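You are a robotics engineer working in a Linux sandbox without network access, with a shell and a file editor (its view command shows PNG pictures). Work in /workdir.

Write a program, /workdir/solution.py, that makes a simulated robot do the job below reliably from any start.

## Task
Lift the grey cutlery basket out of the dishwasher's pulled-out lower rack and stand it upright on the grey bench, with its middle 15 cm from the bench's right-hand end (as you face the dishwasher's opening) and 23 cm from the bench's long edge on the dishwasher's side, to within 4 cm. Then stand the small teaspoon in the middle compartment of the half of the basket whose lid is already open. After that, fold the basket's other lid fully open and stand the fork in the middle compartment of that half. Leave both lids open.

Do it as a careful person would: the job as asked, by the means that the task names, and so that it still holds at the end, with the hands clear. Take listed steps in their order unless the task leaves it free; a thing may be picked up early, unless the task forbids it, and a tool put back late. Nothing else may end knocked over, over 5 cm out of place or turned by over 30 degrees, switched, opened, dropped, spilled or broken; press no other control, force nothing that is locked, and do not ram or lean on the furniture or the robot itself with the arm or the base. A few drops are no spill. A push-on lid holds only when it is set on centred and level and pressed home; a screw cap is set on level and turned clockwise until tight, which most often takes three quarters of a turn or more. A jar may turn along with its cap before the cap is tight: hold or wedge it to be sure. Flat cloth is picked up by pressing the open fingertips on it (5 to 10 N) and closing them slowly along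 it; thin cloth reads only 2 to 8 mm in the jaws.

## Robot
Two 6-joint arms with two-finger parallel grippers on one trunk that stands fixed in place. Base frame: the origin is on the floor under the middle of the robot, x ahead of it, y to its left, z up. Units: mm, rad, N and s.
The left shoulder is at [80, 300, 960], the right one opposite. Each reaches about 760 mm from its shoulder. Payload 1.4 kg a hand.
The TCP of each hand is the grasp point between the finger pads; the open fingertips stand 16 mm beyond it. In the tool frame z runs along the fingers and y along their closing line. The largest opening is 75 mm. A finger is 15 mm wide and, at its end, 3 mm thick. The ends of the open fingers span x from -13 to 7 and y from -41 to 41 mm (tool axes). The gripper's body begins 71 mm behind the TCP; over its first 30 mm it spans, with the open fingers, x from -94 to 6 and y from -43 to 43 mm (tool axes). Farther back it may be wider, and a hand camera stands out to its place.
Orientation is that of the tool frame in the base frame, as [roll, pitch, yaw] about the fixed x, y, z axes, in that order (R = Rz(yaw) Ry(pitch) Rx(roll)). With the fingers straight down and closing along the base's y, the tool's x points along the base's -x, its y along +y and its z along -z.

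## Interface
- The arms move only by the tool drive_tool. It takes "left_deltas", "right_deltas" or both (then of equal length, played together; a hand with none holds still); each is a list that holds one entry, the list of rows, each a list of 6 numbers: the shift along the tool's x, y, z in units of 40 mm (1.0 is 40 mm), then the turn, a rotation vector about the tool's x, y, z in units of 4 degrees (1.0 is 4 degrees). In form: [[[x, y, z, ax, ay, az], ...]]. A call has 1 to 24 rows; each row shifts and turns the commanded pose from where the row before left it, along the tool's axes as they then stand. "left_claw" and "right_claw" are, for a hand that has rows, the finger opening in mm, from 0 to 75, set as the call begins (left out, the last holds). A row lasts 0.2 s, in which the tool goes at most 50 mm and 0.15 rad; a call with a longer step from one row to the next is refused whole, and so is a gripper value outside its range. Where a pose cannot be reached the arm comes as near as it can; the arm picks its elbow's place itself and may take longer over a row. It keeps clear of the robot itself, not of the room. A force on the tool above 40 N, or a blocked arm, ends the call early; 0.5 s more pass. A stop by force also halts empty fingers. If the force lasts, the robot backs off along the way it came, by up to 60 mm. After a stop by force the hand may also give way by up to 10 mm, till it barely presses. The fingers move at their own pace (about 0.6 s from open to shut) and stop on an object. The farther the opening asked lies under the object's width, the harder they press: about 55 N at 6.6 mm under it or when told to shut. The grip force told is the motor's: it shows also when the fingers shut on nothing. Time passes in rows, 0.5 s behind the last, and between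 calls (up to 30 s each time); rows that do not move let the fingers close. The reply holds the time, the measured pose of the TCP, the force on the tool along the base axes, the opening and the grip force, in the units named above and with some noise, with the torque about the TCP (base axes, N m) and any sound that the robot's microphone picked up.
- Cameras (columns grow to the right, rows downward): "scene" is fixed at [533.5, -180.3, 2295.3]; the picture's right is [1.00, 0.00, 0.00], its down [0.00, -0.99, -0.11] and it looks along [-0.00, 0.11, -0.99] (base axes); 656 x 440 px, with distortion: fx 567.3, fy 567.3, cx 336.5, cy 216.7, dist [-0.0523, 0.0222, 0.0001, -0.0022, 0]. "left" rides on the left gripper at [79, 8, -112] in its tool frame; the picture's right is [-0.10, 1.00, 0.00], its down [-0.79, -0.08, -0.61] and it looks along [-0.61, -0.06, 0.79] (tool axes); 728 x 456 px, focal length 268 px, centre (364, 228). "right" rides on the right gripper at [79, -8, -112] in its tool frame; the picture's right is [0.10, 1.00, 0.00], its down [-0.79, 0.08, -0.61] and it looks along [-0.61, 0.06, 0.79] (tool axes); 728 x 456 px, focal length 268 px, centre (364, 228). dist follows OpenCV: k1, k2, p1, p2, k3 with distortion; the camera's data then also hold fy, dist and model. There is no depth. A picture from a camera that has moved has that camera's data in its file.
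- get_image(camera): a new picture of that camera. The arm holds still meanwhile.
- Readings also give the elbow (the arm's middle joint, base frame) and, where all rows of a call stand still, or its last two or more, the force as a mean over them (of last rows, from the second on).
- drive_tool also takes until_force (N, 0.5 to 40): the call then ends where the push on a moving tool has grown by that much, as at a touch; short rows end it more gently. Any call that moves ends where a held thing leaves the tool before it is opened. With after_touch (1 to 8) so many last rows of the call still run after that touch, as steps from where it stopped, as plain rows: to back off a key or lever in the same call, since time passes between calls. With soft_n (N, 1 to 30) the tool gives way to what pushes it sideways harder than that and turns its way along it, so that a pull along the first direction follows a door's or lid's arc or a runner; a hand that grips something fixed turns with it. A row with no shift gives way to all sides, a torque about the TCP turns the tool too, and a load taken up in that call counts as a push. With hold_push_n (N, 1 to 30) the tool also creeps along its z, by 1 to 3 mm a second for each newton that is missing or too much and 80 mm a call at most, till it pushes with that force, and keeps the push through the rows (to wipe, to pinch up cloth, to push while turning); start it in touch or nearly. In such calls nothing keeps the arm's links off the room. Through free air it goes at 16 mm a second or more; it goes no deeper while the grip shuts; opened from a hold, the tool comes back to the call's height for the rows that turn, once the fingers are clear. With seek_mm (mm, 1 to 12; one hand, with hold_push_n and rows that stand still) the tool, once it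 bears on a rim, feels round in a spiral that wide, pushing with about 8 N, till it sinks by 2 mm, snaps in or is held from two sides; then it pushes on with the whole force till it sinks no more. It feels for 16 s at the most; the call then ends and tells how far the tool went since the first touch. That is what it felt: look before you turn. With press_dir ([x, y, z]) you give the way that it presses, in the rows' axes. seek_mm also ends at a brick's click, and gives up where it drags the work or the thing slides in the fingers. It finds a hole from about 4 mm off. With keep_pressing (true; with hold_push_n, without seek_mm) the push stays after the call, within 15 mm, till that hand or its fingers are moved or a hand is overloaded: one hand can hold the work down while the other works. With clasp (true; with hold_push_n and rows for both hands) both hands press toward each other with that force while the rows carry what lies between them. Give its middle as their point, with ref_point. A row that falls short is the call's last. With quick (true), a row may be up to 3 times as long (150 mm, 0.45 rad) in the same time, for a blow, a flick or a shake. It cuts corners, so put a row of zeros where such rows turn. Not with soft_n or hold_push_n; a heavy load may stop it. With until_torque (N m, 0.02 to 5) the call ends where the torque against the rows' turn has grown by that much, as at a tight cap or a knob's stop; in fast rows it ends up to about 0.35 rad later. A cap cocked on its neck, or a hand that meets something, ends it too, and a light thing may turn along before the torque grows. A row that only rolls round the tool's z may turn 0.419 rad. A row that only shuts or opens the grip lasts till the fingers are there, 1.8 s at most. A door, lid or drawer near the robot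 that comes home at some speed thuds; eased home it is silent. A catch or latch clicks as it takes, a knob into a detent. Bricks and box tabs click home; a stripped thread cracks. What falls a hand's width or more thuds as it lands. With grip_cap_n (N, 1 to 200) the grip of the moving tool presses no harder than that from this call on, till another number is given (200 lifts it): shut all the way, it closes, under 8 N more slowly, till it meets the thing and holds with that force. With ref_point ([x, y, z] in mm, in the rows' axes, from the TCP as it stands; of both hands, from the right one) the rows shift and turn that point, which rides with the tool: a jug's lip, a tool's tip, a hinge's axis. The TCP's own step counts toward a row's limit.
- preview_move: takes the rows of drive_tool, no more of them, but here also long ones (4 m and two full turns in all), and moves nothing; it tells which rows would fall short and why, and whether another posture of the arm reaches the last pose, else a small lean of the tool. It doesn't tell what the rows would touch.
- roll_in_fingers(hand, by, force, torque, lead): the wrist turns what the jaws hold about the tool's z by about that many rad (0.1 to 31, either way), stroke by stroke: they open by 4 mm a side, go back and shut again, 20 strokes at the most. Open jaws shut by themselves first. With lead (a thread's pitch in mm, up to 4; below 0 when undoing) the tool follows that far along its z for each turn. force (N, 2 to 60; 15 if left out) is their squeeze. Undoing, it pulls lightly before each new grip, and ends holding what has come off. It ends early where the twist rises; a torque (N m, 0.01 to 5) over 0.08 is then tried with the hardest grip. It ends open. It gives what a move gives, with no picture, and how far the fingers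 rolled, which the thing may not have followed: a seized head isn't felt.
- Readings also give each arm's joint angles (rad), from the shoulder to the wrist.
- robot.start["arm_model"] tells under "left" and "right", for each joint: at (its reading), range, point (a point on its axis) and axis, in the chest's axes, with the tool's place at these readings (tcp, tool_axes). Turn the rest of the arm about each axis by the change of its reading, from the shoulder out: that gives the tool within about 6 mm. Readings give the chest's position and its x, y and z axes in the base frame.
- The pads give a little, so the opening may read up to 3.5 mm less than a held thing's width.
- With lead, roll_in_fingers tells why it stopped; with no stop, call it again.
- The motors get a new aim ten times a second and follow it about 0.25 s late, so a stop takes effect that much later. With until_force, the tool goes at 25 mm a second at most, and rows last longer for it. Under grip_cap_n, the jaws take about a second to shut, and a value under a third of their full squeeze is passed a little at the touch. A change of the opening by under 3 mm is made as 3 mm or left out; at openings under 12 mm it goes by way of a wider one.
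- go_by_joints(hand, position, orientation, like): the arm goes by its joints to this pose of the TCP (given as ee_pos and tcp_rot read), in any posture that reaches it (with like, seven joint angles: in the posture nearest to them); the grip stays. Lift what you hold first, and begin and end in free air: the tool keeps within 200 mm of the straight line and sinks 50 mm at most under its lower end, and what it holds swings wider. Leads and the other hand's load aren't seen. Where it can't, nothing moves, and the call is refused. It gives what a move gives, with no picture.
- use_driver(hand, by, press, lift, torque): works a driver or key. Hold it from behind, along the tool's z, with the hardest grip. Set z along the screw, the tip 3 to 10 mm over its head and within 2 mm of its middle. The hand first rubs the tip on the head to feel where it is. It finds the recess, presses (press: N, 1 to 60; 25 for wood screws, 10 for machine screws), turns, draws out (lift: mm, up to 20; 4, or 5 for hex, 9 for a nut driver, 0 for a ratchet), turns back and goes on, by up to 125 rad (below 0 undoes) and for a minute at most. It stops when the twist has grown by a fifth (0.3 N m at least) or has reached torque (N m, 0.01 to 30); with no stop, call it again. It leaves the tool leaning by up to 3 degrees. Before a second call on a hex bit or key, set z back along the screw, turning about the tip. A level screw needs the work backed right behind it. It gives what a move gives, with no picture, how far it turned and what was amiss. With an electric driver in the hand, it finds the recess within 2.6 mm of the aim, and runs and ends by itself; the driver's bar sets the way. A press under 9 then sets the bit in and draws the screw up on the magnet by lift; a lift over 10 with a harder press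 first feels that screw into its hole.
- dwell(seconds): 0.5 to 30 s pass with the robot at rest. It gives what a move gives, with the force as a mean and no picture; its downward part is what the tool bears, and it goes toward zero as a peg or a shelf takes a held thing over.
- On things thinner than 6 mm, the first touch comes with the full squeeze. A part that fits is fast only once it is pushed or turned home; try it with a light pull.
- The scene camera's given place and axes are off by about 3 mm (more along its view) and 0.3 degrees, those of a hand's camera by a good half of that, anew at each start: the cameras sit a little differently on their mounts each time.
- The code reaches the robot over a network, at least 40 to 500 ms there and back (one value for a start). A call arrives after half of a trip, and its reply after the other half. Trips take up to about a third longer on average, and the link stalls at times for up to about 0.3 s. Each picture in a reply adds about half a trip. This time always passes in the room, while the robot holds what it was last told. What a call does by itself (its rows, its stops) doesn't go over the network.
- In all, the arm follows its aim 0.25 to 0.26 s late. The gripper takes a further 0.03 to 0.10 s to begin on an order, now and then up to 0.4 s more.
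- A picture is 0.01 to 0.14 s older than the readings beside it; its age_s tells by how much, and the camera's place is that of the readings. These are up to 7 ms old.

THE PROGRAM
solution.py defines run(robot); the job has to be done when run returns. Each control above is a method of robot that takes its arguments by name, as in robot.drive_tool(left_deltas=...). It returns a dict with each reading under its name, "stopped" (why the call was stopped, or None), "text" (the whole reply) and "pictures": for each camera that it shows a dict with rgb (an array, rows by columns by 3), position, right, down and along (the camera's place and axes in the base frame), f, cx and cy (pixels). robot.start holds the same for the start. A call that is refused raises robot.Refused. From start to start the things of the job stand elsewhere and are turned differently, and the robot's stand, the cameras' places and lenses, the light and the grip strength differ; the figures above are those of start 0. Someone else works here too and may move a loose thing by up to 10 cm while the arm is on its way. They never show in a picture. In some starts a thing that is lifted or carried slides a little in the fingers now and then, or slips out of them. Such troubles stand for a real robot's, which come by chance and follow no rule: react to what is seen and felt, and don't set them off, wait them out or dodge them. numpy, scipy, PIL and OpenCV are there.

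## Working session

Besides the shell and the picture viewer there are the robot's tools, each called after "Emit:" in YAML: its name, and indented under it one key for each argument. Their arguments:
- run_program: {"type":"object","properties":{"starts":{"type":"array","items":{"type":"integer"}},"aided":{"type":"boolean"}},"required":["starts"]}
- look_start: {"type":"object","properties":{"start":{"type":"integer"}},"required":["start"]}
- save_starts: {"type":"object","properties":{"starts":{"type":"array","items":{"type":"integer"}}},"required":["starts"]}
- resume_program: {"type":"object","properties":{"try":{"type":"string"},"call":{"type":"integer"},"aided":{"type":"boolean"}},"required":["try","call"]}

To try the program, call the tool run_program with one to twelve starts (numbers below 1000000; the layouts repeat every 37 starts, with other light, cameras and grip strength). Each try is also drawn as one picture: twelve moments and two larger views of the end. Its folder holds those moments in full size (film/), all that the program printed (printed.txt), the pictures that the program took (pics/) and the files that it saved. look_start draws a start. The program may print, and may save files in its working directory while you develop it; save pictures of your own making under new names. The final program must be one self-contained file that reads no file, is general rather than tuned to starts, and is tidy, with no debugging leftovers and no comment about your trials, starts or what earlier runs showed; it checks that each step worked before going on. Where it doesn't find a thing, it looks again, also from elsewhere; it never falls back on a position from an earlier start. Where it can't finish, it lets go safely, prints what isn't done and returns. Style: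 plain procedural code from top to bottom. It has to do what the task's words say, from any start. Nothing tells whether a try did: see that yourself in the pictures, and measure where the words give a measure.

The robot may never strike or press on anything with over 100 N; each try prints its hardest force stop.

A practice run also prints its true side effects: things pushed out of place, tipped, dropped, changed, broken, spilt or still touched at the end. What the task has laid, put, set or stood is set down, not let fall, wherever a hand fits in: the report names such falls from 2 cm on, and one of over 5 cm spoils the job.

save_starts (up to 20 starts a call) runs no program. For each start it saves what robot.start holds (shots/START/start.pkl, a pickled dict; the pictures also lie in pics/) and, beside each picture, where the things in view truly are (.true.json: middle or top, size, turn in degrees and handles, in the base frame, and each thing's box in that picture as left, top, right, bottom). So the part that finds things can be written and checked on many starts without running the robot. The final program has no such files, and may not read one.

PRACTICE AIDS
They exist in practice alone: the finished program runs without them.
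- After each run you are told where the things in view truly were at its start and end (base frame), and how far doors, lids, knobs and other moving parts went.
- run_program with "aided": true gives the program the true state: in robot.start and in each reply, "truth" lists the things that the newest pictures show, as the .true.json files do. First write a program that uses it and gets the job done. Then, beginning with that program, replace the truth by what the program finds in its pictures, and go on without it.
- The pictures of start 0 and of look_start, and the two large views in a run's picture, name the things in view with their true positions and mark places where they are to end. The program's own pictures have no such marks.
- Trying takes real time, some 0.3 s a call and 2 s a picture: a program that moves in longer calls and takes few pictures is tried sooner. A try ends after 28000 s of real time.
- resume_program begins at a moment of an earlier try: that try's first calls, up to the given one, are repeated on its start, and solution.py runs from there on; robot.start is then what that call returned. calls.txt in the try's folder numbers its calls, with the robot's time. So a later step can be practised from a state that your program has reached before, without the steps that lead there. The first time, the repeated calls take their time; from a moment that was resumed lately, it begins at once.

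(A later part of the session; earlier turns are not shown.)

```bash
cd /workdir; cat parts/25_cutlery* parts/30_planning*
```

```text
# ---------------------------------------------------------------- finding the cutlery

def outline_of(name):
    """Points all round a piece of cutlery, in its own frame, and their outward normals."""
    shape = CUTLERY[name]
    loop = np.vstack([shape, shape[::-1] * [1, -1, 1], shape[:1]])
    run = np.r_[0, np.cumsum(norm(np.diff(loop, axis=0), axis=1))]
    places = np.arange(0, run[-1], 2.5)
    points, ahead = (np.stack([np.interp(places + more, run, column) for column in loop.T], 1) for more in (0, 0.1))
    return points, unit((ahead - points)[:, [1, 0, 2]] * [-1, 1, 0])


def outline_strength(cam, points, normals, poses, width):
    """For each pose, how well the picture has an edge all along the outline and a calm surface beyond."""
    edge, beside = (project(cam, apply_each(poses, spots)) for spots in (points, points + width * normals))
    inside, outside, beyond = (sample(cam['light'], edge + out * (beside - edge)) for out in (-1, 1, 3))
    shading = outside - beyond
    signs = np.nan_to_num(np.tanh(norm(inside - outside - 0.8 * shading, axis=2)) - np.tanh(norm(shading, axis=2)))
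    headward = points[:, 0] > np.percentile(points[:, 0], 58)
    parts = np.array([np.average(signs, 1, 1e-6 + (1 + 3 * normals[:, 0] ** 2) * (side * points[:, 1] > 0) * end)
                      for side in (1, -1) for end in (headward, ~headward)])
    return parts.mean(0) - 0.7 * parts.std(0)


def fit_outline(cam, points, normals, pose, spread):
    """The pose near a guess at which the outline fits best, and its strength; spread is in the pose's axes."""
    pixel = norm(pose[:3, 3] - cam['pose'][:3, 3]) / cam['lens'][0, 0]
    random, middle, deviation = np.random.default_rng(0), np.zeros(6), np.diag(spread)
    for width in np.geomspace(max(2.6, pixel), np.clip(2 * pixel, 1, max(1.65, pixel)), 9):
        tries = middle + random.normal(size=(400, 6)) @ deviation
        strength = outline_strength(cam, points, normals, pose @ pose_of(tries[:, :3], spin(tries[:, 3:])), width)
        best = tries[np.argsort(0.002 * np.square(tries / spread).sum(1) - strength)[:30]]
        middle, deviation = best.mean(0), np.linalg.cholesky(np.cov(best.T) + np.diag(np.square(spread)) * 1e-4).T
    pose = pose @ pose_of(middle[:3], spin(middle[3:]))
    return pose, outline_strength(cam, points, normals, pose[None], width)[0]


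def track_piece(cam, name, pose, pivot, spread):
    """Like fit_outline, for as much of a piece as is in view; spread is about a pivot in the piece's frame."""
    points, normals = outline_of(name)
    seen = in_view(cam, project(cam, apply(pose, points + 5 * normals))) & in_view(cam, project(cam, apply(pose, points + [6, 0, 0])))
    if seen.sum() < 30:
        return pose, 0
    found, strength = fit_outline(cam, points[seen] - pivot, normals[seen], pose @ pose_of(pivot), spread)
    return found @ pose_of(-pivot), strength


def within_bench(places):
    """How far each place is inside the bench's edges."""
    along, across = np.moveaxis(apply(inv(WORLD['bench']), places)[..., :2], -1, 0)
    return np.min([along, across, BENCH_WIDTH - across], 0)


def bare_bench(cam, places):
    """Whether each place is on the bench top and not hidden from the camera by the robot, the dishwasher or the basket."""
    eye, bare = cam['pose'][:3, 3], within_bench(places) > 2
    inverses, sizes = around_basket(cam['name'], 'bench', *CUTLERY)
    body, size = box(WORLD['basket'], (-90, 90), (-120, 120), (0, 135))
    for inverse, size in zip([*inverses, inv(body)], [*sizes, size]):
        size, start, way = size + 8, apply(inverse, eye), (places[::3, ::3] - eye) @ inverse[:3, :3].T + 1e-6
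        enter, leave = np.sort([(-size - start) / way, (size - start) / way], 0)
        passes = np.maximum(enter.max(-1), 0) > np.minimum(leave.min(-1), 1)
        bare &= np.kron(passes, np.ones((3, 3), bool))[:len(places), :len(places)]
    return bare


def find_cutlery(cam, centre, reach, height_doubt):
    """(merit, name, pose) of what looks like a fork or a teaspoon within reach of a place, the likeliest first."""
    step = 2.0
    span = np.arange(-reach - 120, reach + 120, step)
    places = np.stack([*np.meshgrid(span + centre[0], span + centre[1]), np.full((len(span), len(span)), BENCH_TOP)], -1)
    view = sample(cam['light'], project(cam, places + [0, 0, 7]))
    known = np.isfinite(view).all(2) & bare_bench(cam, places)
    if not known.any():
        return []
    view[~known] = np.median(view[known], 0)
    ground = cv2.medianBlur(np.uint8(np.clip(view * 36, 0, 255)), 25) / 36
    odd = np.float32(np.tanh(norm(view - ground, axis=2) / 0.8) * known)
    allowed = known & (norm(places[..., :2] - centre[:2], axis=2) < reach) & (within_bench(places) > 20)
    finds = []
    for name in CUTLERY:
        matches, tried = [], []
        for yaw in np.arange(0, 360, 4) * DEG:
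            body = np.zeros((115, 115), np.uint8)
            cv2.fillPoly(body, [np.int32(((outline_of(name)[0] @ turn(2, yaw).T)[:, :2] / step + 57) * 16)], 1, shift=4)
            ring = cv2.dilate(body, np.ones((11, 11))) - cv2.dilate(body, np.ones((3, 3)))
            score = cv2.filter2D(odd, -1, np.float32(body / body.sum() - 1.5 * ring / ring.sum())) * allowed
            matches.append((score.max(), places.reshape(-1, 3)[score.argmax()], yaw))
        for score, place, yaw in sorted(matches, key=lambda match: -match[0]):
            if len(tried) < 6 and score > 0.08 and all(norm(place - p) > 40 or abs(np.cos(yaw - y)) < 0.9 for p, y in tried):
                tried.append((place, yaw))
                for way in (yaw, yaw + np.pi):
                    pose, strength = fit_outline(cam, *outline_of(name), upright(place, way), [8, 3, height_doubt, 1e-3, 1e-3, 0.05])
                    finds.append((strength * (1.15 if name == 'fork' else 1), name, pose))
                    if strength < 0.03:
                        break
    distinct = []
    for find in sorted(finds, key=lambda find: -find[0]):
        if all((np.abs(apply(inv(pose), find[2][:3, 3])[:2]) > [90, 20]).any() for _, _, pose in distinct):
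            distinct.append(find)
    return distinct
# ---------------------------------------------------------------- keeping clear of things

def box(pose, xs, ys, zs):
    spans = np.array([xs, ys, zs], float)
    return pose @ pose_of(spans.mean(1)), np.ptp(spans, axis=1) / 2


def supposing(changes, function, *args):
    """What the function would give if the room were so changed."""
    real = dict(WORLD)
    WORLD.update(changes)
    try:
        return function(*args)
    finally:
        WORLD.update(real)


def obstacles(hand, skip=()):
    """Boxes round all that this hand's arm must not meet, but for the named things."""
    base = np.eye(4)
    things = {'robot': [box(base, (-80, 162), (-432, 432), (793, 856)), box(base, (-40, 40), (-40, 40), (856, 2000))]
              + [box(base, (12, 108), (y - 48, y + 48), (856, 925)) for y in (-300, 300)]}
    for beside in set(SIDE) - {hand}:
        tool, shoulder, elbow, wrist = links(beside, read_joints(beside) + ARM[beside]['offset'])[:4]
        things['arm', beside] = [box(tool, (-100, 100), (-62, 62), (-240, 16))]
        for a, b in ((shoulder, elbow), (elbow, wrist)):
            along = turn(2, heading(b - a)) @ turn(1, np.arccos(unit(b - a)[2]))
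            things['arm', beside].append(box(pose_of(a, along), (-60, 60), (-45, 45), (-45, norm(b - a) + 45)))
    if 'bench' in WORLD:
        washer = WORLD['washer']
        things['bench'] = [box(WORLD['bench'], (0, 1700), (0, BENCH_WIDTH), (-100, 0))]
        things['washer'] = [box(washer, (-300, 300), (-500, 138), (BENCH_TOP, 790)), box(washer, (-275, 275), (-500, 110), (790, 835)),
                            box(washer, (-305, 305), (-1100, -478), (0, 1650)), box(washer, (-95, 95), (-15, 12), (950, 1032))]
        things['rack'] = [box(washer, (-260, 260), (-500, 8), (835, 980))]
    if 'basket' in WORLD:
        basket = WORLD['basket']
        things['basket'] = [box(basket, (-3, 3), (-113, 113), (0, 120)), box(basket, (-13, 13), (-113, 113), (120, 131))]
        things['bar'] = [box(basket, (-10, 10), (-45, 45), (205, 219))]
        for half in (1, -1):
            things['basket'] += [box(basket, (half * 76, half * 81), (-113, 113), (0, 128)),
                                 box(basket, (-81, 81), (half * 28, half * 113), (0, 90)),
                                 box(basket, (-81, 81), (half * 108, half * 113), (90, 128)),
                                 box(basket, (-10, 10), (half * 100, half * 113), (128, 207))]
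            things['bar'].append(box(basket, (-10, 10), (half * 45, half * 100), (196, 216)))
            lid = hinge(basket, half, WORLD['lids'][half])
            things['basket'] += [box(lid, (0, LID_WIDTH), (-99, 99), (-3, 3)), box(lid, (LID_WIDTH, TAB_END), (-20, 20), (-3, 3))]
    for name, pose in WORLD['lying'].items():
        things[name] = [box(pose, CUTLERY[name][[0, -1], 0], (-14, 14), (0, CUTLERY[name][:, 2].max()))]
    for name, half in WORLD['standing'].items():
        things[name] = [box(WORLD['basket'], (half * 10, half * 110), (-60, 60), (90, np.ptp(CUTLERY[name][:, 0])))]
    boxes = [one for name, group in things.items() if name not in skip for one in group]
    return inv(np.array([pose for pose, _ in boxes])), np.array([size for _, size in boxes])


def around_basket(hand, *more):
    return obstacles(hand, skip=('basket', 'bar', *WORLD['standing'], *more))


def hand_balls(claw):
    """Balls (x, y, z, radius) in the tool frame that stand for the hand; those of the fingertips come first."""
    fin = [(5, 14), (-8, 14), (5, 5), (-15, 5), (5, -5), (-25, -5), (5, -15), (-35, -15), (5, -25), (-20, -25), (-46, -25),
           (5, -35), (-57, -35), (5, -45), (-30, -45), (-72, -45), (4, -55), (-20, -55), (-45, -55), (-70, -55), (-91, -55)]
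    balls = [(x, side * (claw / 2 + 2 + face * 0.3 * (14 - z)), z, 2) for x, z in fin for side in (1, -1) for face in (0, 1)]
    balls += [(x, y, -73, 12) for x in (-6, -32, -58, -84) for y in (-34, -11, 11, 34)]
    balls += [(-44, 0, z, 31) for z in (-105, -135, -165)]
    return np.array(balls + [(x, 0, -112, 12) for x in (0, 20, 40, 60)] + [(87, 0, -114, 22)], float)


def balls_of(name):
    """Balls on the basket's walls and floor or along a piece's edge, in its own frame."""
    if name in CUTLERY:
        return np.array([(*point, 1.5) for point in outline_of(name)[0][::3]])
    ring = [(x, y) for x in (-76, 76) for y in (-108, -54, 0, 54, 108)] + [(x, y) for x in (-25, 25) for y in (-108, 108)]
    floor = [(x, y, 5, 5) for x in (-25, 25) for y in (-54, 0, 54)]
    return np.array([(x, y, z, 5) for x, y in ring for z in (5, 70, 123)] + floor, float)


def carried(name, grip):
    """A thing's balls as seen from the tool that grips it so."""
    balls = balls_of(name)
    return np.c_[apply(inv(grip), balls[:, :3]), balls[:, 3]]


def arm_balls(hand, q, claw, load):
    """Centres and radii of balls round the hand, its load and the arm, for joint angles of shape (n, 6)."""
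    tool, shoulder, elbow, wrist, knuckle, motor = links(hand, q)
    local = np.vstack([hand_balls(claw), load])
    centres = apply_each(tool, local[:, :3])
    limbs = [(knuckle + 70 * motor, 38), (wrist + 50 * motor, 35), (wrist, 42), (elbow, 55), ((shoulder + elbow) / 2, 40)]
    limbs += [(elbow + part * (wrist - elbow), 38) for part in (0.2, 0.4, 0.6, 0.8)]
    return np.concatenate([centres, np.stack([c for c, _ in limbs], 1)], 1), np.r_[local[:, 3], [r for _, r in limbs]]


def box_distance(boxes, points):
    """Signed distance from each point to the nearest box."""
    flat, nearest = points.reshape(-1, 3).T.astype(np.float32), np.inf
    for inverse, size in zip(*map(np.float32, boxes)):
        over = np.abs(inverse[:3, :3] @ flat + inverse[:3, 3:]) - size[:, None]
        nearest = np.minimum(nearest, np.sqrt(np.square(np.maximum(over, 0)).sum(0)) + np.minimum(over.max(0), 0))
    return nearest.reshape(points.shape[:-1])


def room_to_stand(name, poses):
    """The room round a thing in each of these poses on the bench, toward other things and toward the bench's edges."""
    balls = balls_of(name)
    points = apply_each(poses, balls[:, :3])
    boxes = around_basket(None, 'bench') if name == 'basket' else obstacles(None, skip=('bench', name))
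    return np.minimum(box_distance(boxes, points) - balls[:, 3], within_bench(points)).min(1)


def clearance(hand, q, boxes, claw, load=NO_LOAD, tips=True):
    """The room that the arm has at each set of joint angles, toward the boxes and toward its own links."""
    centres, radii = arm_balls(hand, q + ARM[hand]['offset'], claw, load)
    gaps = (box_distance(boxes, centres) - radii)[:, 0 if tips else 16:].min(1)
    shoulder, elbow, wrist = links(hand, q + ARM[hand]['offset'])[1:4]
    outlying = np.r_[0, len(hand_balls(claw)) - 1 + np.arange(len(load) + 1)]
    for a, b in ((shoulder - [0, 0, 60], elbow), (elbow, wrist)):
        offset, limb = centres[:, outlying] - a[:, None], (b - a)[:, None]
        part = np.clip((offset * limb).sum(2) / np.square(limb).sum(2), 0, 1)[..., None]
        gaps = np.minimum(gaps, (norm(offset - part * limb, axis=2) - radii[outlying] - 35).min(1))
    outward = np.sum((links(hand, q)[4] - shoulder) * turn(2, SIDE[hand] * q[:, 0])[:, :, 0], 1)
    return np.minimum(gaps, outward - 10)


def joint_room(q):
    """How far the nearest joint is from its limit, or the elbow from being straight."""
    return np.nan_to_num(np.minimum(np.minimum(q - JOINT_LOW, JOINT_HIGH - q).min(-1), q[..., 2] - 0.42), nan=-1)


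def ease(hand, poses, boxes, claw, load=NO_LOAD, tips=True):
    """A mark in mm for each of n ways through k tool poses, shape (n, k, 4, 4); above zero it can be done."""
    q = joints_to_reach(hand, poses)
    spare_reach = np.nan_to_num(516 * (1 - np.cos(q[..., 2] / 2 - 0.12)))
    marks = np.minimum(200 * (joint_room(q) - 1.5 * DEG), 1.3 * spare_reach - 3).min(1)
    able = marks > -5
    if able.any():
        gaps = clearance(hand, q[able].reshape(-1, 6), boxes, claw, load, tips)
        marks[able] = np.minimum(marks[able], gaps.reshape(able.sum(), -1).min(1))
    return marks - 50 * ~able


def whim(count):
    """Random additions to marks, which grow with each setback so that a choice that failed is not made for ever."""
    return np.random.default_rng(WORLD['setbacks']).normal(size=count) * min(2 * WORLD['setbacks'], 6)


def search(rate, low, high, spread, count, rounds):
    """The mark and the poses of the best try between the bounds; each round scatters new tries round the best ones.

    rate is given the tries and whether they are the first, and gives their worth, their marks and their poses.
    """
    random = np.random.default_rng(0)
    tries = random.uniform(low, high, (count, len(low)))
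    for done in range(rounds + 1):
        worth, marks, poses = rate(tries, done == 0)
        best = np.argsort(-worth)[:8]
        scatter = random.normal(size=(12, 8, len(low))) * np.linspace(0, 0.8 ** done, 12)[:, None, None] * spread
        tries = np.clip(tries[best] + scatter, low, high).reshape(-1, len(low))
    return marks[best[0]], poses[best[0]]


def joint_way(start, end, step):
    """Joint angles from start to end, the end included, so close that the tool moves by about step between them."""
    count = int(np.abs(end - start) @ [400, 350, 300, 200, 150, 60] / step) + 1
    return np.linspace(start, end, count + 1)[1:]


def route(hand, start, goal):
    """Sets of joint angles that lead to the goal through free air, or None."""
    boxes, claw, load = obstacles(hand), ARM[hand]['claw'], ARM[hand]['load']
    ends, widening = np.array([start, goal]), 50 / (1 + WORLD['setbacks'] / 2)
    end_gaps = clearance(hand, ends, boxes, claw, load)
    random, trees = np.random.default_rng(WORLD['setbacks']), ([[start]], [[goal]])

    def free(a, b, room=30):
        q = joint_way(a, b, 6)[::-1]
        needed = np.minimum(room, (end_gaps - 3 + widening * norm(q[:, None] - ends, axis=2)).min(1))
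        checked = np.flatnonzero((np.arange(len(q)) % 4 == 0) | (needed < 20))
        return all((clearance(hand, q[part], boxes, claw, load) > needed[part]).all() for part in (checked[k::4] for k in range(4)) if len(part))

    def straightened(way):
        if len(way) < 3:
            return way
        skip = next(k for k in range(len(way) - 1, 0, -1) if k == 1 or free(way[0], way[k]))
        return way[:1] + straightened(way[skip:])

    def tightened(way):
        way = np.concatenate([way[:1]] + [[(a + b) / 2, b] for a, b in zip(way, way[1:])])
        for k in list(range(1, len(way) - 1)) * 25:
            via = way[k] + ((way[k - 1] + way[k + 1]) / 2 - way[k]) * (random.random(6) < 0.6) * random.uniform(0.5, 1.3)
            if free(way[k - 1], via, 42) and free(via, way[k + 1], 42):
                way[k] = via
        return list(way[1:])

    if free(start, goal):
        return [goal]
    for k in range(800):
        own, opposite = trees[k % 2], trees[1 - k % 2]
        way = own[-1 if random.random() < 0.5 else random.integers(len(own))]
        vias = np.clip(way[-1] + random.normal(size=(16, 6)) * random.uniform(0.05, 0.35), JOINT_LOW + 3 * DEG, JOINT_HIGH - 3 * DEG)
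        worth = np.minimum(clearance(hand, vias, boxes, claw, load), 70) - 30 * norm(vias - opposite[0][0], axis=1)
        via = vias[np.argmax(worth - 1000 * (joint_room(vias) < 0))]
        if free(way[-1], via):
            own.append(way + [via])
            for onward in (opposite[0], min(opposite, key=lambda other_way: norm(other_way[-1] - via))):
                if free(via, onward[-1]):
                    return tightened(straightened((own[-1] + onward[::-1])[::1 - 2 * (k % 2)]))
    return None
```

```bash
cd /workdir; cat parts/40_motion* parts/45_looking*
```

```text
# ---------------------------------------------------------------- moving

def read_pose(hand):
    return pose_of(NOW[hand + '_ee_pos'], Rotation.from_euler('xyz', NOW[hand + '_tcp_rot']).as_matrix())


def read_joints(hand):
    q = joints_for(hand, read_pose(hand))
    return q if np.isfinite(q).all() else np.delete(NOW[hand + '_joint angles'], 2)


def true_tool(hand, q):
    return tool_at(hand, q + ARM[hand]['offset'])


def joints_to_reach(hand, poses):
    return joints_for(hand, poses) - ARM[hand]['offset']


def tool_now(hand):
    return true_tool(hand, read_joints(hand))


def tool_aimed(hand):
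    return true_tool(hand, ARM[hand]['aim'])


def rest_where_it_is(hand):
    ARM[hand].update(sent=read_pose(hand), aim=read_joints(hand), bias=np.zeros(6), lean=np.zeros(6))


def drive(hand, way, claw=None, **options):
    """Plays sets of joint angles as rows, with allowances for sag and friction."""
    arm = ARM[hand]
    if claw is not None:
        arm['claw'], options[hand + '_claw'] = claw, float(claw)
    rows = []
    for q in way:
        arm['lean'] = np.where(np.abs(q - arm['aim']) > 0.001, np.sign(q - arm['aim']), arm['lean'])
        command = np.clip(q + arm['bias'] + FRICTION * arm['lean'], JOINT_LOW + 0.002, JOINT_HIGH - 0.002)
        for pose in between(arm['sent'], tool_at(hand, command), 45, 0.14):
            move = inv(arm['sent']) @ pose
            rows.append(np.r_[move[:3, 3] / 40, spin_vector(move[:3, :3]) / (4 * DEG)].tolist())
            arm['sent'] = pose
        arm['aim'] = q
    for first in range(0, len(rows), 24):
        NOW.update(WORLD['robot'].drive_tool(**{hand + '_deltas': [rows[first:first + 24]]}, **options))
        if NOW['stopped'] or 'out of reach' in NOW['text']:
            rest_where_it_is(hand)
            arm['trail'] += list(way[:norm(way - arm['aim'], axis=1).argmin()])
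            if NOW['stopped']:
                raise Setback('the %s arm was %s' % (hand, NOW['stopped']))
            raise OutOfReach('the %s arm falls short' % hand)
    arm['trail'] += list(way)


def apart(first, second, lever):
    """How far two poses differ; a turn counts as much as it moves the lever's end."""
    miss = inv(first) @ second
    return max(norm(miss[:3, 3]), lever * norm(spin_vector(miss[:3, :3])))


def settle(hand, within):
    """Leads the soft arm on till its readings are at the aim, unless it presses on something."""
    arm = ARM[hand]
    for _ in range(4):
        if apart(tool_aimed(hand), tool_now(hand), 100) < within or norm(NOW[hand + '_force']) > 22:
            return
        error = arm['aim'] - read_joints(hand)
        arm['lean'] = np.where(np.abs(error) > 0.0015, np.sign(error), arm['lean'])
        arm['bias'] = np.clip(arm['bias'] + 0.9 * error, -0.1, 0.1)
        drive(hand, [arm['aim']])


def glide(hand, poses, step=25.0, within=2.0, claw=None):
    """Moves the tool in straight lines through the poses."""
    stops = [tool_aimed(hand)] + list(np.reshape(poses, (-1, 4, 4)))
    way = joints_to_reach(hand, np.concatenate([between(a, b, step) for a, b in zip(stops, stops[1:])]))
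    if not np.isfinite(way).all() or (way < JOINT_LOW - 0.03).any() or (way > JOINT_HIGH + 0.03).any():
        raise OutOfReach('the %s arm cannot follow the line' % hand)
    drive(hand, way, claw)
    if within:
        settle(hand, within)


def travel(hand, goal, within=3.0, claw=None):
    """Goes through free air to a tool pose or to a set of joint angles."""
    goal = goal if np.ndim(goal) == 1 else joints_to_reach(hand, goal)
    vias = route(hand, ARM[hand]['aim'], goal) if np.isfinite(goal).all() else None
    if vias is None:
        raise Setback('the %s arm finds no free way' % hand)
    stops = [ARM[hand]['aim']] + vias
    if not ARM[hand]['holds']:
        ARM[hand]['trail'] = stops[:1]
    drive(hand, np.concatenate([joint_way(a, b, 55) for a, b in zip(stops, stops[1:])]), claw)
    if apart(ARM[hand]['sent'], read_pose(hand), 400) > 18:
        rest_where_it_is(hand)
        raise Setback('the %s arm has not come where it was sent' % hand)
    if within:
        settle(hand, within)


def set_claw(hand, claw, **options):
    drive(hand, [ARM[hand]['aim']] * 3, claw, **options)
    return NOW[hand + '_opening']


def park(hand):
    parked = PARKED - [WORLD['aside'], 0, 0, 0, 0, 0]
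    if np.abs(ARM[hand]['aim'] - parked).max() > 0.02:
        travel(hand, parked, within=None)
        ARM[hand]['trail'] = []


def lag(hand):
    """How far the tool stays above its aim."""
    return tool_now(hand)[2, 3] - tool_aimed(hand)[2, 3]


def sink_to_touch(hand, most, expected=np.inf, firmly=5.0):
    """Lowers the hand till it no longer follows its aim and a push from below is felt.

    At first, and well above the height at which the tool is expected to stop, it may be only friction that holds it.
    """
    likely, force = min(tool_now(hand)[2, 3] - 4, expected + 7), NOW[hand + '_force'][2]
    for _ in range(int(most / 4)):
        before = lag(hand)
        glide(hand, shifted(tool_aimed(hand), [0, 0, -4]), within=None)
        felt = tool_now(hand)[2, 3] < likely and NOW[hand + '_force'][2] > 2.6
        if lag(hand) > (min(max(firmly, before + 2.6), 3 * firmly + 1) if felt else 18) or NOW[hand + '_force'][2] > force + 15:
            return
    raise Setback('the %s hand meets nothing below it' % hand)


def check_grip(hand, name, fresh=False):
    """Gives the step up if the jaws are not as wide as the thing.

    Freshly taken cutlery that has rolled onto its edge is put up with only after several setbacks.
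    """
    least, most = (8, 26) if name == 'basket' else (ON_EDGE if fresh and WORLD['setbacks'] < 5 else EMPTY, 18)
    if not least < NOW[hand + '_opening'] < most:
        raise Setback('the %s hand does not hold the %s: it is %.1f mm open' % (hand, name, NOW[hand + '_opening']))


def note_hold(hand, name, grip):
    """Notes what the hand holds, and how: grip is the tool's pose in the thing's frame."""
    ARM[hand].update(holds=name, grip=grip, load=carried(name, grip))


def take_hold(hand, name, grip):
    set_claw(hand, 0)
    check_grip(hand, name, fresh=True)
    note_hold(hand, name, grip)
    ARM[hand].update(approach=ARM[hand]['trail'], trail=[ARM[hand]['aim']])


def let_go(hand, claw):
    """Stops pressing, then opens the hand."""
    ARM[hand].update(aim=read_joints(hand), lean=np.zeros(6))
    drive(hand, [ARM[hand]['aim']] * 2)
    ARM[hand].update(holds=None, load=NO_LOAD, trail=[])
    set_claw(hand, claw)


def held_pose(hand):
    return tool_now(hand) @ inv(ARM[hand]['grip'])


def retrace(hand, keep):
    """Takes the arm back along its trail, of which so many places are kept; it joins the trail where that first came near."""
    trail = ARM[hand]['trail']
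    if keep < len(trail):
        away = np.array([apart(tool_at(hand, q), read_pose(hand), 100) for q in trail[keep:]])
        drive(hand, trail[keep - 1:keep + np.argmax(away < away.min() + 10)][::-1])
        ARM[hand]['trail'] = trail[:keep]


def come_free(hand):
    """Puts back what the hand still holds, and draws the hand back till it has room."""
    arm, stopped = ARM[hand], NOW.get('stopped')
    if arm['holds'] and set_claw(hand, 0) > EMPTY:
        heights = tool_at(hand, np.array(arm['trail']))[:, 2, 3]
        retrace(hand, np.argmax(heights >= min(heights[0] + 35, heights.max())) + 1)
        sink_to_touch(hand, 90, heights[0])
        let_go(hand, 45)
        arm['trail'] = arm['approach']
    arm.update(holds=None, load=NO_LOAD)
    if arm['claw'] == 0 and NOW[hand + '_opening'] > EMPTY:
        set_claw(hand, 45)
    if arm['trail']:
        trail = np.array(arm['trail'] + [arm['aim']])
        gaps = clearance(hand, trail, obstacles(hand), max(arm['claw'], 28))
        if gaps[-1] < 10 and arm['claw'] < 28:
            set_claw(hand, 28)
        away = norm(tool_at(hand, trail)[:, :3, 3] - read_pose(hand)[:3, 3], axis=1) >= 30 * bool(stopped)
        roomy = np.flatnonzero(away & (gaps > 25))
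        retrace(hand, roomy[-1] + 1 if len(roomy) else gaps.argmax() + 1)
    arm['trail'] = []


def other(hand):
    return 'left' if hand == 'right' else 'right'
# ---------------------------------------------------------------- looking

def calibrate(hand):
    """Fits the offsets of the arm's joints to all that its camera has seen of the room's edges."""
    arm = ARM[hand]
    q, seen, weight = (np.array(column) for column in zip(*arm['sightings']))

    def misfit(offset):
        twist = spin_vector(seen @ tool_at(hand, q + offset)[:, :3, :3].transpose(0, 2, 1))
        stray = tool_at(hand, AT_WORK + offset)[:3, 3] - tool_at(hand, AT_WORK)[:3, 3]
        return np.r_[(weight @ twist[..., None]).ravel(), offset / OFFSET_SPREAD, stray / 6]
    arm['offset'] = least_squares(misfit, arm['offset'], loss='soft_l1', f_scale=1.5).x


def look(hand):
    """A picture from the hand's camera; it also improves the arm's calibration, unless the arm is loaded."""
    arm = ARM[hand]
    cam = camera_of(WORLD['robot'].get_image(camera=hand), hand)
    read = cam['pose'] @ inv(arm['mount'])
    q = joints_for(hand, read)
    hide_hand(cam, read, NOW[hand + '_opening'])
    cam['pose'] = true_tool(hand, q) @ arm['mount']
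    if not len(arm['load']):
        twist, doubt = camera_twist(cam, room_yaws())
        weight = inv(np.linalg.cholesky(doubt + np.eye(3) * (0.25 * DEG) ** 2))
        arm['sightings'].append((q, spin(twist) @ true_tool(hand, q)[:3, :3], weight))
        calibrate(hand)
    cam['pose'] = true_tool(hand, q) @ arm['mount']
    return cam


def room_yaws():
    return [heading(WORLD[name][:, 0]) for name in ('washer', 'bench')]


def viewpoint(hand, eye, points, near):
    """The cost and the tool's pose for a picture of the points from about the given place, in a posture like the near one."""
    mount, random, count = ARM[hand]['mount'], np.random.default_rng(len(ARM[hand]['sightings']) + WORLD['setbacks']), 6000
    eyes = eye + random.normal(size=(count, 3)) * random.uniform(10, 90, (count, 1))
    way = unit(points.mean(0) - eyes)
    rot = pointing(heading(way.T), -np.arcsin(way[:, 2]), random.uniform(-np.pi, np.pi, count)) @ turn(1, random.uniform(0.1, 0.4, count))
    poses = pose_of(eyes - rot @ mount[:3, 3], rot)
    x, y, z = np.moveaxis((points - eyes[:, None]) @ rot @ mount[:3, :3], -1, 0)
    outside = np.maximum(np.maximum(np.abs(x / z) - 1.1, np.abs(y / z + 0.47) - 0.3), 0).max(1)
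    q, stray = joints_to_reach(hand, poses), norm(eyes - eye, axis=1) / 70
    unlike = np.nan_to_num(norm(q - (near if np.isfinite(near).all() else AT_WORK), axis=1))
    cost = stray + stray ** 2 / 2 + unlike + 50 * outside + 200 * (joint_room(q) < 4 * DEG)
    likely = np.argsort(cost)[:500]
    room = ease(hand, poses[likely, None], obstacles(hand), ARM[hand]['claw'], ARM[hand]['load'])
    cost = cost[likely] + np.maximum(35 - room, 0) / 6 + 200 * (room < 15)
    return cost.min(), poses[likely[cost.argmin()]]


def look_from(hand, eye, points, near):
    cost, pose = viewpoint(hand, eye, points, near)
    if cost > 200:
        raise Setback('the %s arm finds no place to look from' % hand)
    travel(hand, pose, within=None)
    return look(hand)


def scene_picture():
    cam = camera_of(WORLD['robot'].get_image(camera='scene'), 'scene')
    cam['pose'] = WORLD.setdefault('scene camera', cam['pose'])
    return cam


def look_from_above():
    """A picture from the scene camera, with both arms out of the way."""
    for hand in SIDE:
        park(hand)
    return scene_picture()


def survey():
    """Finds the dishwasher, the bench and the basket, and squares the scene camera with them."""
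    for _ in range(3):
        cam = look_from_above()
        for squared in (False, True):
            found = find_dishwasher(cam)
            bench = find_bench(cam, found[0]) if found else None
            if bench is None:
                break
            WORLD.update(washer=found[0], basket=found[1], bench=bench)
            if squared:
                return
            cam['pose'][:3, :3] = spin(camera_twist(cam, room_yaws())[0]) @ cam['pose'][:3, :3]
    raise Setback('the dishwasher, the basket or the bench is not in sight')


def spot_basket(cam):
    """Takes the basket's place from the scene camera's picture; tells whether it showed it."""
    for floor in (BENCH_TOP, RACK_FLOOR):
        for handle in teal_bars(cam, HANDLE, floor):
            basket = fit_basket(cam, facing(handle, 0, WORLD['basket'][:3, 0]), FROM_ABOVE) if floor_under(handle[:3, 3]) == floor else None
            if basket is not None:
                WORLD['basket'] = upright(basket[:3, 3], heading(basket[:, 0]))
                return True
    return False


def floor_under(place):
    """The height at which a basket would stand at the place: in the lower rack or on the open bench, else None."""
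    x, y, _ = apply(inv(WORLD['washer']), place)
    if abs(x) < 300 and y < 138:
        return RACK_FLOOR if -400 < y < -40 else None
    return BENCH_TOP if within_bench(place) > 0 else None


def find_basket():
    """Finds the basket from above, in the rack or on the bench; if it does not show, the arms are parked differently."""
    for _ in range(4):
        if spot_basket(look_from_above()):
            return
        WORLD['aside'] = 65 * DEG - WORLD['aside']
    raise Setback('the basket is not to be seen standing anywhere')


def note_basket(cam, trust=1.0):
    """Takes the basket's pose from a hand's picture; tells whether it showed the basket about where it should be.

    Of a small change, only the trusted part is taken over.
    """
    found = fit_basket(cam, WORLD['basket'], [14, 14, 10, 0.004, 0.004, 0.02])
    print('basket seen', None if found is None else (found - WORLD['basket'])[:3, 3], np.array(getattr(fit_basket, 'info', [0])[:3]) * [100, 100, 1])  #D
    if found is None or norm((found - WORLD['basket'])[:2, 3]) > 35:
        return False
    change = (found - WORLD['basket'])[:3, 3]
    WORLD['basket'] = shifted(found, (trust - 1) * change * (norm(change) < 20))
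    return True


def handle_in_view(hand, poses):
    """Whether the hand's camera has most of the basket's handle broadside before it from each of the tool poses."""
    basket = inv(poses @ ARM[hand]['mount']) @ WORLD['basket']
    points = apply_each(basket, HANDLE)
    x, y, z = np.moveaxis(points, -1, 0)
    broadside = np.abs(np.sum(unit(points[:, 6]) * basket[:, :3, 1], 1)) < 0.7
    return broadside & (((np.abs(x) < 1.25 * z) & (-0.78 * z < y) & (y < -0.05 * z)).mean(1) > 0.68)


def confirm_basket(cam, trust=1.0):
    """Like note_basket; where the basket is not in its place, sees from above where it is, and gives the step up."""
    if not note_basket(cam, trust):
        spot_basket(scene_picture())
        raise Setback('the %s hand does not see the basket where it was' % cam['name'])


def side_view(half):
    """A place from which to look at one half of the basket, and the points that should be in the picture."""
    points = [(x, y, z) for x, z in ((0, 215), (half * 75, 128)) for y in (-115, 115)]
    eye = np.array([(200, 0, 300), (240, 50, 260), (180, -50, 370)])[WORLD['setbacks'] % 3] * [half, 1, 1]
    return apply(WORLD['basket'], eye), apply(WORLD['basket'], points)


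def measure_basket(hand, pose, half=None):
    """Measures the basket from the side of one half, with the camera of a hand that is bound for the pose; gives the picture."""
    half = half or np.sign(apply(inv(WORLD['basket']), links(hand, AT_WORK)[1])[0])
    cam = look_from(hand, *side_view(half), joints_to_reach(hand, pose))
    confirm_basket(cam)
    return cam


def measure_lid(hand, pose, half):
    """Like measure_basket; notes the angle of that half's lid."""
    cam = measure_basket(hand, pose, half)
    angle, fit = lid_angle(cam, WORLD['basket'], half)
    print('lid', half, angle / DEG, fit, apply(inv(WORLD['basket']), cam['pose'][:3, 3]))  #D
    if fit < 0.3:
        raise Setback('the lid is not to be seen clearly')
    WORLD['lids'][half] = min(angle, LID_OPEN) * (angle > 5 * DEG)


def is_open(half):
    return WORLD['lids'][half] > LID_NEARLY_OPEN


def find_piece(name):
    """Looks for the piece on the bench, first from above, then from nearby with a hand's camera; tells whether it is there."""
    def leads(finds, least):
        known = [pose[:3, 3] for kind, pose in WORLD['lying'].items() if kind != name]
        return [pose[:3, 3] for merit, kind, pose in sorted(finds, key=lambda find: -find[0] - 0.2 * (find[1] == name))
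                if merit > least and all(norm(pose[:3, 3] - place) > 35 for place in known)]

    places, tried = leads(find_cutlery(look_from_above(), np.array([330, 0]), 520, 0.1), 0.11)[:3], []
    places += list(apply(WORLD['bench'], [(x, y, 0) for y in (450, 620, 260, 80) for x in (90, 320)]))
    while places and len(tried) < 16:
        place = places.pop(0)
        if sum(norm(place - before) < 40 for before in tried) > 1:
            continue
        tried.append(place)
        hand = 'left' if place[1] > -60 else 'right'
        park(other(hand))
        square = place + np.array([(-115, 0, 0), (115, 0, 0), (0, -115, 0), (0, 115, 0)])
        try:
            finds = find_cutlery(look_from(hand, place + [0, 0, 300], square, AT_WORK), place, 200, 6)
        except Setback:
            continue
        seen = {kind: pose for merit, kind, pose in finds[::-1] if merit > 0.26}
        WORLD['lying'].update({kind: pose for kind, pose in seen.items() if kind == name or kind in missing_pieces()})
        print('find', name, place, [(kind, round(merit, 2), pose[:2, 3].round()) for merit, kind, pose in finds if merit > 0.08])  #D
        if name in seen:
            return True
        places = leads(finds, 0.2)[:1] + places + leads(finds, 0.11)[:1]
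    return False


def missing_pieces():
    return [name for name in CUTLERY if name not in WORLD['lying'] and name not in WORLD['standing']]


def find_missing_pieces():
    for name in CUTLERY:
        if name in missing_pieces():
            find_piece(name)
```

```bash
cd /workdir; cat parts/50_basket* parts/55_lids*
```

```text
# ---------------------------------------------------------------- the basket

def basket_goal():
    return apply(WORLD['bench'], [150, 230, 0])


def bar_grips():
    """Tool poses in the basket's frame that pinch the bar from above and below, coming over the shut lid."""
    skew, roll = combinations(np.arange(-60, 61, 5) * DEG, [np.pi / 2, -np.pi / 2])
    grips = backed(pose_of([0, 0, BAR_MIDDLE], pointing(np.pi + skew, 0, roll)), 7)
    balls = hand_balls(45)[16:]
    gaps = box_distance(obstacles(None, skip=('bar',)), apply_each(WORLD['basket'] @ grips, balls[:, :3])) - balls[:, 3]
    if gaps.min(1).max() < 3:
        raise Setback('the handle of the basket cannot be reached')
    return grips[gaps.min(1) >= 3]


def top_grips():
    """Tool poses in the basket's frame that pinch the sides of the bar from above, beside the lids' tabs."""
    y, slope, roll = combinations([-35, 35], np.arange(50, 131, 10) * DEG, [0, np.pi])
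    return pose_of(np.c_[0 * y, y, 205 + 0 * y], pointing(np.pi / 2, slope, roll)) @ pose_of(-FINGERTIP)


def top_marks(stands):
    """Marks for holding the basket from above, by stand, hand and grip."""
    poses = (stands[:, None] @ top_grips()).reshape(-1, 4, 4)
    ways = np.stack([poses, backed(poses, 50)], 1)
    marks = np.stack([ease(hand, ways, around_basket(hand), 50).reshape(len(stands), -1) for hand in SIDE], 1)
    return np.minimum(marks, 30) - 15 * np.abs(top_grips()[:, 1, 2])


def leaning(stands, lean):
    return stands @ pose_of([0, 0, 0], turn(1, -lean))


def righting(stands):
    """How the handle moves when a basket that leans in these poses comes down flat."""
    return (turn(2, heading(stands[..., :3, 0].T).T) - stands[..., :3, :3]) @ [81, 0, BAR_MIDDLE]


def hold_marks(stands, grips, leans=LEANS):
    """Marks for holding the basket where it stands, by stand, hand, grip and how far it leans away from the hand."""
    leant = leaning(stands[:, None, None], leans)
    poses = leant @ grips[:, None]
    ways = np.stack([shifted(backed(poses, DRAW_BACK), righting(leant)), poses, shifted(poses, [0, 0, 170])], 3).reshape(-1, 3, 4, 4)
    marks = np.stack([ease(hand, ways, around_basket(hand), 45).reshape(len(stands), len(grips), -1) for hand in SIDE], 1)
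    return np.minimum(marks, 30) - 6 * np.abs(grips[:, None, 1, 2]) - 60 * leans


def stands_at_goal():
    """For each way the basket may face, its roomiest pose at the goal, and that room."""
    yaws = heading(WORLD['washer'][:, 0]) + np.arange(0, 360, 5) * DEG
    yaw, dx, dy = combinations(yaws, np.arange(-30, 31, 4), np.arange(-30, 31, 4))
    stands = upright(basket_goal() + np.c_[dx, dy, 0 * dx], yaw)
    room = np.minimum(room_to_stand('basket', stands), 1.2 * (36 - np.hypot(dx, dy))).reshape(len(yaws), -1)
    return stands.reshape(len(yaws), -1, 4, 4)[range(len(yaws)), room.argmax(1)], room.max(1)


def prospects(stand):
    """A mark for how well the rest of the job can be done with the basket standing so."""
    marks = [supposing({'basket': stand}, plan_lid, half)[0] for half in (1, -1) if not is_open(half)]
    for name in set(CUTLERY) - set(WORLD['standing']):
        ways = [supposing({'basket': stand, 'lids': BOTH_OPEN}, plan_standing, hand, name, end_grips(name)[0]) for hand in SIDE]
        marks.append(2.5 * max(mark for mark, _ in ways))
    return min(marks, default=30)


def plan_stand():
    """The basket's pose at the goal that leaves the most room for setting it down and for the rest of the job."""
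    grips = bar_grips()
    stands, room = stands_at_goal()
    here, there = hold_marks(WORLD['basket'][None], grips, LEANS[:1]), hold_marks(stands, grips)
    worth = np.minimum(room, np.maximum(np.minimum(here, there).max((1, 2, 3)), 0) + 10)
    judged = []
    while worth.argmax() not in judged:
        judged.append(worth.argmax())
        worth[judged[-1]] = min(worth.max(), prospects(stands[judged[-1]]))
    print('stand', stands[worth.argmax()][:3, 3], heading(stands[worth.argmax()][:, 0]) / DEG, 'worth', worth.max(), room[worth.argmax()], len(judged))  #D
    return stands[worth.argmax()]


def level_way(hand, start, stand, grip):
    """Tool poses that carry the basket level from the start to above the stand on the roomiest of many bows, or None."""
    ways = bows(start, shifted(stand @ grip, [0, 0, start[2, 3] - BENCH_TOP - BAR_MIDDLE]), 400, [105, 105, 45, 0.6])
    marks = ease(hand, ways[:, ::-3], around_basket(hand), 14, carried('basket', shifted(grip, [0, 0, SAG])))
    return ways[np.argmax(np.minimum(marks, 35) - np.linspace(0, 8, len(ways)))] if marks.max() > 4 else None


def plan_carry():
    """The hand, the grip and the basket's pose for setting it down: at its stand, or where it can be taken on from above."""
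    grips, direct = bar_grips(), WORLD['stand'][None]
    here = hold_marks(WORLD['basket'][None], grips, LEANS[:1])
    x, y, yaw = combinations(np.arange(100, 520, 40), np.arange(130, 620, 40), np.arange(0, 360, 20) * DEG)
    others = WORLD['bench'] @ upright(np.c_[x, y, 0 * x], yaw)
    others = others[supposing({'lying': {}}, room_to_stand, 'basket', others) > 20]
    onward = np.minimum(top_marks(others), top_marks(direct)).max((1, 2))
    for stands, most in ((direct, np.array([30])), (others, onward)):
        marks = np.minimum(np.minimum(here, hold_marks(stands, grips)), most[:, None, None, None])
        cost = np.array([apart(stand, WORLD['stand'], 150) / 10 for stand in stands]) + 40 * (room_to_stand('basket', stands) < 14)
        worth = marks - cost[:, None, None, None] - 1000 * (marks < 0)
        for place in zip(*np.unravel_index(np.argsort(-worth, axis=None)[:12], marks.shape)):
            hand, grip, stand = list(SIDE)[place[1]], grips[place[2]], leaning(stands[place[0]], LEANS[place[3]])
            if marks[place] > 0 and level_way(hand, shifted(WORLD['basket'] @ grip, [0, 0, LIFT]), stand, grip) is not None:
                print('carry', hand, grip[:3, 2] * 57, grip[2, 1], LEANS[place[3]] / DEG, stand[:3, 3], heading(stand[:, 0]) / DEG, marks[place])  #D
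                return hand, grip, stand
    raise Setback('there is no way to bring the basket to its place')


def take_basket(hand, grip):
    """Grips the basket by its handle and lifts it."""
    park(other(hand))
    measure_lid(hand, WORLD['basket'] @ grip, 1)
    if WORLD['lids'][1] > LID_OPEN / 2:
        raise Setback('a lid stands in the way of the handle')
    nearby = WORLD['basket'] @ grip @ pose_of([55, 0, -80])
    if ease(hand, nearby[None, None], obstacles(hand), 75)[0] > 15:
        travel(hand, nearby, claw=75)
        confirm_basket(look(hand))
    travel(hand, backed(WORLD['basket'] @ grip, 45), claw=45)
    glide(hand, backed(WORLD['basket'] @ grip, 25), within=1.5)
    glide(hand, WORLD['basket'] @ grip, step=10, within=1.5)
    take_hold(hand, 'basket', grip)
    glide(hand, shifted(tool_aimed(hand), [0, 0, LIFT]), step=12, within=None)
    show(hand, 'lifted')  #D
    check_grip(hand, 'basket')


def sight_held_basket(hand):
    """Sees from above where the basket hangs, and notes that as the hand's grip on it."""
    check_grip(hand, 'basket')
    held = held_pose(hand)
    seen = fit_basket(scene_picture(), held, [15, 15, 2, 0.01, 0.01, 0.1])
    if seen is not None:
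        miss = (seen - held)[:3] @ [0, 0, BAR_MIDDLE, 1] * [1, 1, 0]
        print('held miss', miss, (heading(seen[:, 0]) - heading(held[:, 0])) / DEG)  #D
        twist = turn(2, heading(seen[:, 0]) - heading(held[:, 0]))
        note_hold(hand, 'basket', inv(pose_of(held[:3, 3] + miss, twist @ held[:3, :3])) @ tool_now(hand))


def set_basket_down(hand, stand):
    """Carries the basket to the stand, lowers it there and draws the hand back."""
    way = level_way(hand, tool_aimed(hand), stand, ARM[hand]['grip'])
    if way is None:
        raise Setback('there is no room to carry the basket')
    glide(hand, way, step=20, within=None)
    for height in (205, 190, 130, 75, 30):
        sag = lag(hand)
        glide(hand, shifted(stand @ ARM[hand]['grip'], [0, 0, height - sag]), step=15, within=None)
        show(hand, 'foot miss %s' % (held_pose(hand) - stand)[:3, 3])  #D
        if lag(hand) > max(sag, 0) + 12:
            raise Setback('the basket meets something on its way down')
        if height in (205, 130):
            sight_held_basket(hand)
    sink_to_touch(hand, 100, firmly=1.5)
    show(hand, 'touch')  #D
    if held_pose(hand)[2, 3] > BENCH_TOP + 35:
        raise Setback('the basket rests on something other than the bench')
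    WORLD['basket'] = upright(stand[:3, 3], heading(stand[:, 0]))
    glide(hand, shifted(tool_aimed(hand), righting(stand)), step=4, within=None)
    show(hand, 'righted')  #D
    let_go(hand, 36)
    show(hand, 'let go')  #D
    glide(hand, backed(tool_aimed(hand), DRAW_BACK), step=12, within=None)


def plan_shift():
    """The hand, the top grip and the basket's poses for bringing it low over the bench to its stand, or part of the way.

    The last stretch only skims the bench. The farther the basket is carried, the more room it needs where it is set down.
    """
    spread = min(apart(WORLD['basket'], WORLD['stand'], 150) / 200, 1) * np.array([70, 70, 0, 0.4])
    ways, plans = bows(WORLD['basket'], WORLD['stand'], 500, spread), []
    steps = np.arange(ways.shape[1])
    hops, needed = np.interp(steps[::-1], [4, 7], [SKIM, HOP])[:, None] * [0, 0, 1], np.interp(steps, [5, 9], [-3, 15])
    room = room_to_stand('basket', shifted(ways, hops).reshape(-1, 4, 4)).reshape(len(ways), -1)
    roomy = np.minimum(room, 20).mean(1) + np.minimum(room.min(1), 20) - np.linspace(0, 6, len(ways))
    for k in np.argsort(-roomy)[:8]:
        so_far = np.minimum.accumulate(top_marks(np.concatenate([[WORLD['basket']], ways[k]])))[1:]
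        marks = np.minimum(so_far, 100 * (room_to_stand('basket', ways[k]) - needed)[:, None, None])
        worth = marks + whim(marks.shape) + roomy[k] + 25 * steps[:, None, None] - 2000 * (marks < 0)
        last, side, grip = np.unravel_index(worth.argmax(), worth.shape)
        plans.append((worth.max(), marks[last, side, grip], list(SIDE)[side], top_grips()[grip], shifted(ways[k], hops)[:last + 1]))
    _, mark, hand, grip, way = max(plans, key=lambda plan: plan[0])
    print('shift', len(way), len(ways[0]), mark, hand, apply(grip, FINGERTIP), grip[:3, 2], 'room', room.min(1).max(), way[-1][:3, 3])  #D
    if mark < 0:
        raise Setback('there is no way to bring the basket to its place')
    return hand, grip, way


def shift_basket():
    """Takes the basket by its handle from above and brings it toward its stand."""
    hand, grip, way = plan_shift()
    from_above = WORLD['basket']
    measure_basket(hand, backed(from_above @ grip, 45))
    way, floor = shifted(way, (WORLD['basket'] - from_above)[:3, 3]), WORLD['basket'][2, 3]
    stand = shifted(way[-1], [0, 0, floor - way[-1][2, 3]])
    travel(hand, backed(WORLD['basket'] @ grip, 50), claw=50)
    glide(hand, backed(WORLD['basket'] @ grip, 28), step=12, within=1.5)
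    glide(hand, WORLD['basket'] @ grip, step=8, within=None)
    show(hand, 'at bar')  #D
    if lag(hand) > 7:
        raise Setback('the %s hand does not come round the handle' % hand)
    take_hold(hand, 'basket', grip)
    show(hand, 'holds')  #D
    glide(hand, shifted(tool_aimed(hand), [0, 0, way[0][2, 3] - floor]), step=8)
    show(hand, 'hop')  #D
    for part in np.array_split(way, 1 + len(way) // 6):
        glide(hand, part @ grip, step=12, within=None)
        show(hand, 'carried')  #D
        if apart(tool_aimed(hand), tool_now(hand), 100) > 20:
            raise Setback('the basket meets something on its way')
        settle(hand, 3)
    check_grip(hand, 'basket')
    glide(hand, shifted(stand @ grip, [0, 0, SKIM]), step=8, within=None)
    sink_to_touch(hand, 60, firmly=1.5)
    show(hand, 'touch %.1f' % (held_pose(hand)[2, 3] - floor))  #D
    if held_pose(hand)[2, 3] > floor + 10 + 0.6 * len(way):
        raise Setback('the basket rests on something other than the bench')
    WORLD['basket'] = stand
    let_go(hand, 45)
    glide(hand, backed(tool_aimed(hand), 50), step=12, within=None)


def stands_well():
    """Whether the basket is near enough to its goal, and either as planned or so that the rest of the job is easy."""
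    off = norm((WORLD['basket'][:3, 3] - basket_goal())[:2])
    as_planned = apart(WORLD['basket'], WORLD['stand'], 110) < 15 + 5 * WORLD['setbacks']
    return off < 35 and as_planned or off < 29 and prospects(WORLD['basket']) > 18


def place_basket():
    """Sees to it that the basket stands at its goal."""
    for _ in range(6):
        find_basket()
        print('basket off by', (WORLD['basket'][:3, 3] - basket_goal()))  #D
        if WORLD['basket'][2, 3] > BENCH_TOP + 40:
            WORLD['stand'] = supposing({'lying': {}}, plan_stand)
            if WORLD['setbacks']:
                find_missing_pieces()
            hand, grip, stand = plan_carry()
            for name in list(WORLD['lying']):
                make_room(name, upright(stand[:3, 3], heading(stand[:, 0])))
            take_basket(hand, grip)
            set_basket_down(hand, stand)
        elif stands_well():
            return
        else:
            shift_basket()
    raise Setback('the basket does not stand at its place')
# ---------------------------------------------------------------- the lids

def plan_sweep(hand, half):
    """The mark and the tool poses of the best way for the hand's shut fingers to come under the lid's tab and sweep it open."""
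    basket, start = WORLD['basket'], WORLD['lids'][half]
    tips = [apply(hinge(basket, half, start), [[TAB_END + 22, 0, -26], [TAB_END - 6, 0, -25], [TAB_END - 6, 0, 8]])]
    tips += [apply(hinge(basket, half, angle), [[LID_WIDTH + 1, 0, 0]]) for angle in np.linspace(min(start + 0.3, LID_OPEN), LID_OPEN, 6)]
    tips += [apply(hinge(basket, half, LID_OPEN), [[TAB_END, 0, -45]])]
    around, close = around_basket(hand), supposing({'lids': BOTH_OPEN}, obstacles, hand)

    def rate(tries, _):
        skew, pitch, roll = tries.T
        rot = basket[:3, :3] @ pointing(np.pi * (half > 0) + skew, pitch, roll)
        ways = pose_of(np.vstack(tips) - (rot @ FINGERTIP)[:, None], rot[:, None])
        marks = ease(hand, ways[:, [0, 1, 5, -2, -1]], around, 0)
        able = marks > -15
        if able.any():
            marks[able] = np.minimum(marks[able], 4 * ease(hand, ways[able][:, [1, 3, 5, -2]], close, 0, tips=False))
        worth = np.minimum(marks, 30) - 30 * pitch - 8 * np.maximum(np.cos(roll), 0) - 15 * np.abs(skew) + 10 * np.minimum(marks - 8, 0)
        return worth, marks - 4 * np.abs(skew) - 100 * (marks < 0), ways

    return search(rate, [-1.25, 0, -3.5], [1.25, 0.6, 3.5], [0.12, 0.08, 0.2], 2000, 4)


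def plan_lid(half):
    """The mark, the tool poses and the hand for opening the lid."""
    return max(((*plan_sweep(hand, half), hand) for hand in SIDE), key=lambda option: option[0])


def sweep_lid(half):
    """Measures the lid, and sweeps it open; the last picture is taken from just in front of its tab."""
    _, way, hand = plan_lid(half)
    measure_lid(hand, way[0], half)
    if is_open(half):
        return
    mark, way = plan_sweep(hand, half)
    print('lid plan', mark, hand, (inv(WORLD['basket']) @ way[0])[:3, 2] * 57, way[0][2, 0])  #D
    if mark < -20:
        raise Setback('the lid is out of reach')
    set_claw(hand, 0)
    travel(hand, way[0], within=1.5)
    lid = hinge(WORLD['basket'], half, WORLD['lids'][half])
    way = shifted(way, lid_shift(look(hand), lid))
    glide(hand, way[1], step=8, within=1.5)
    glide(hand, way[2:-1], step=6, within=None)
    show(hand, 'swept')  #D
    WORLD['lids'][half] = LID_OPEN
    glide(hand, way[-1], step=12, within=None)


def open_lid(half):
    """Sees to it that the lid of the half stands fully open."""
    for _ in range(6):
        place_basket()
        if is_open(half):
            (_, pose), hand = min(((viewpoint(hand, *side_view(half), AT_WORK), hand) for hand in SIDE), key=lambda option: option[0][0])
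            measure_lid(hand, pose, half)
            if is_open(half):
                return
        else:
            sweep_lid(half)
    raise Setback('the lid is not fully open')
```

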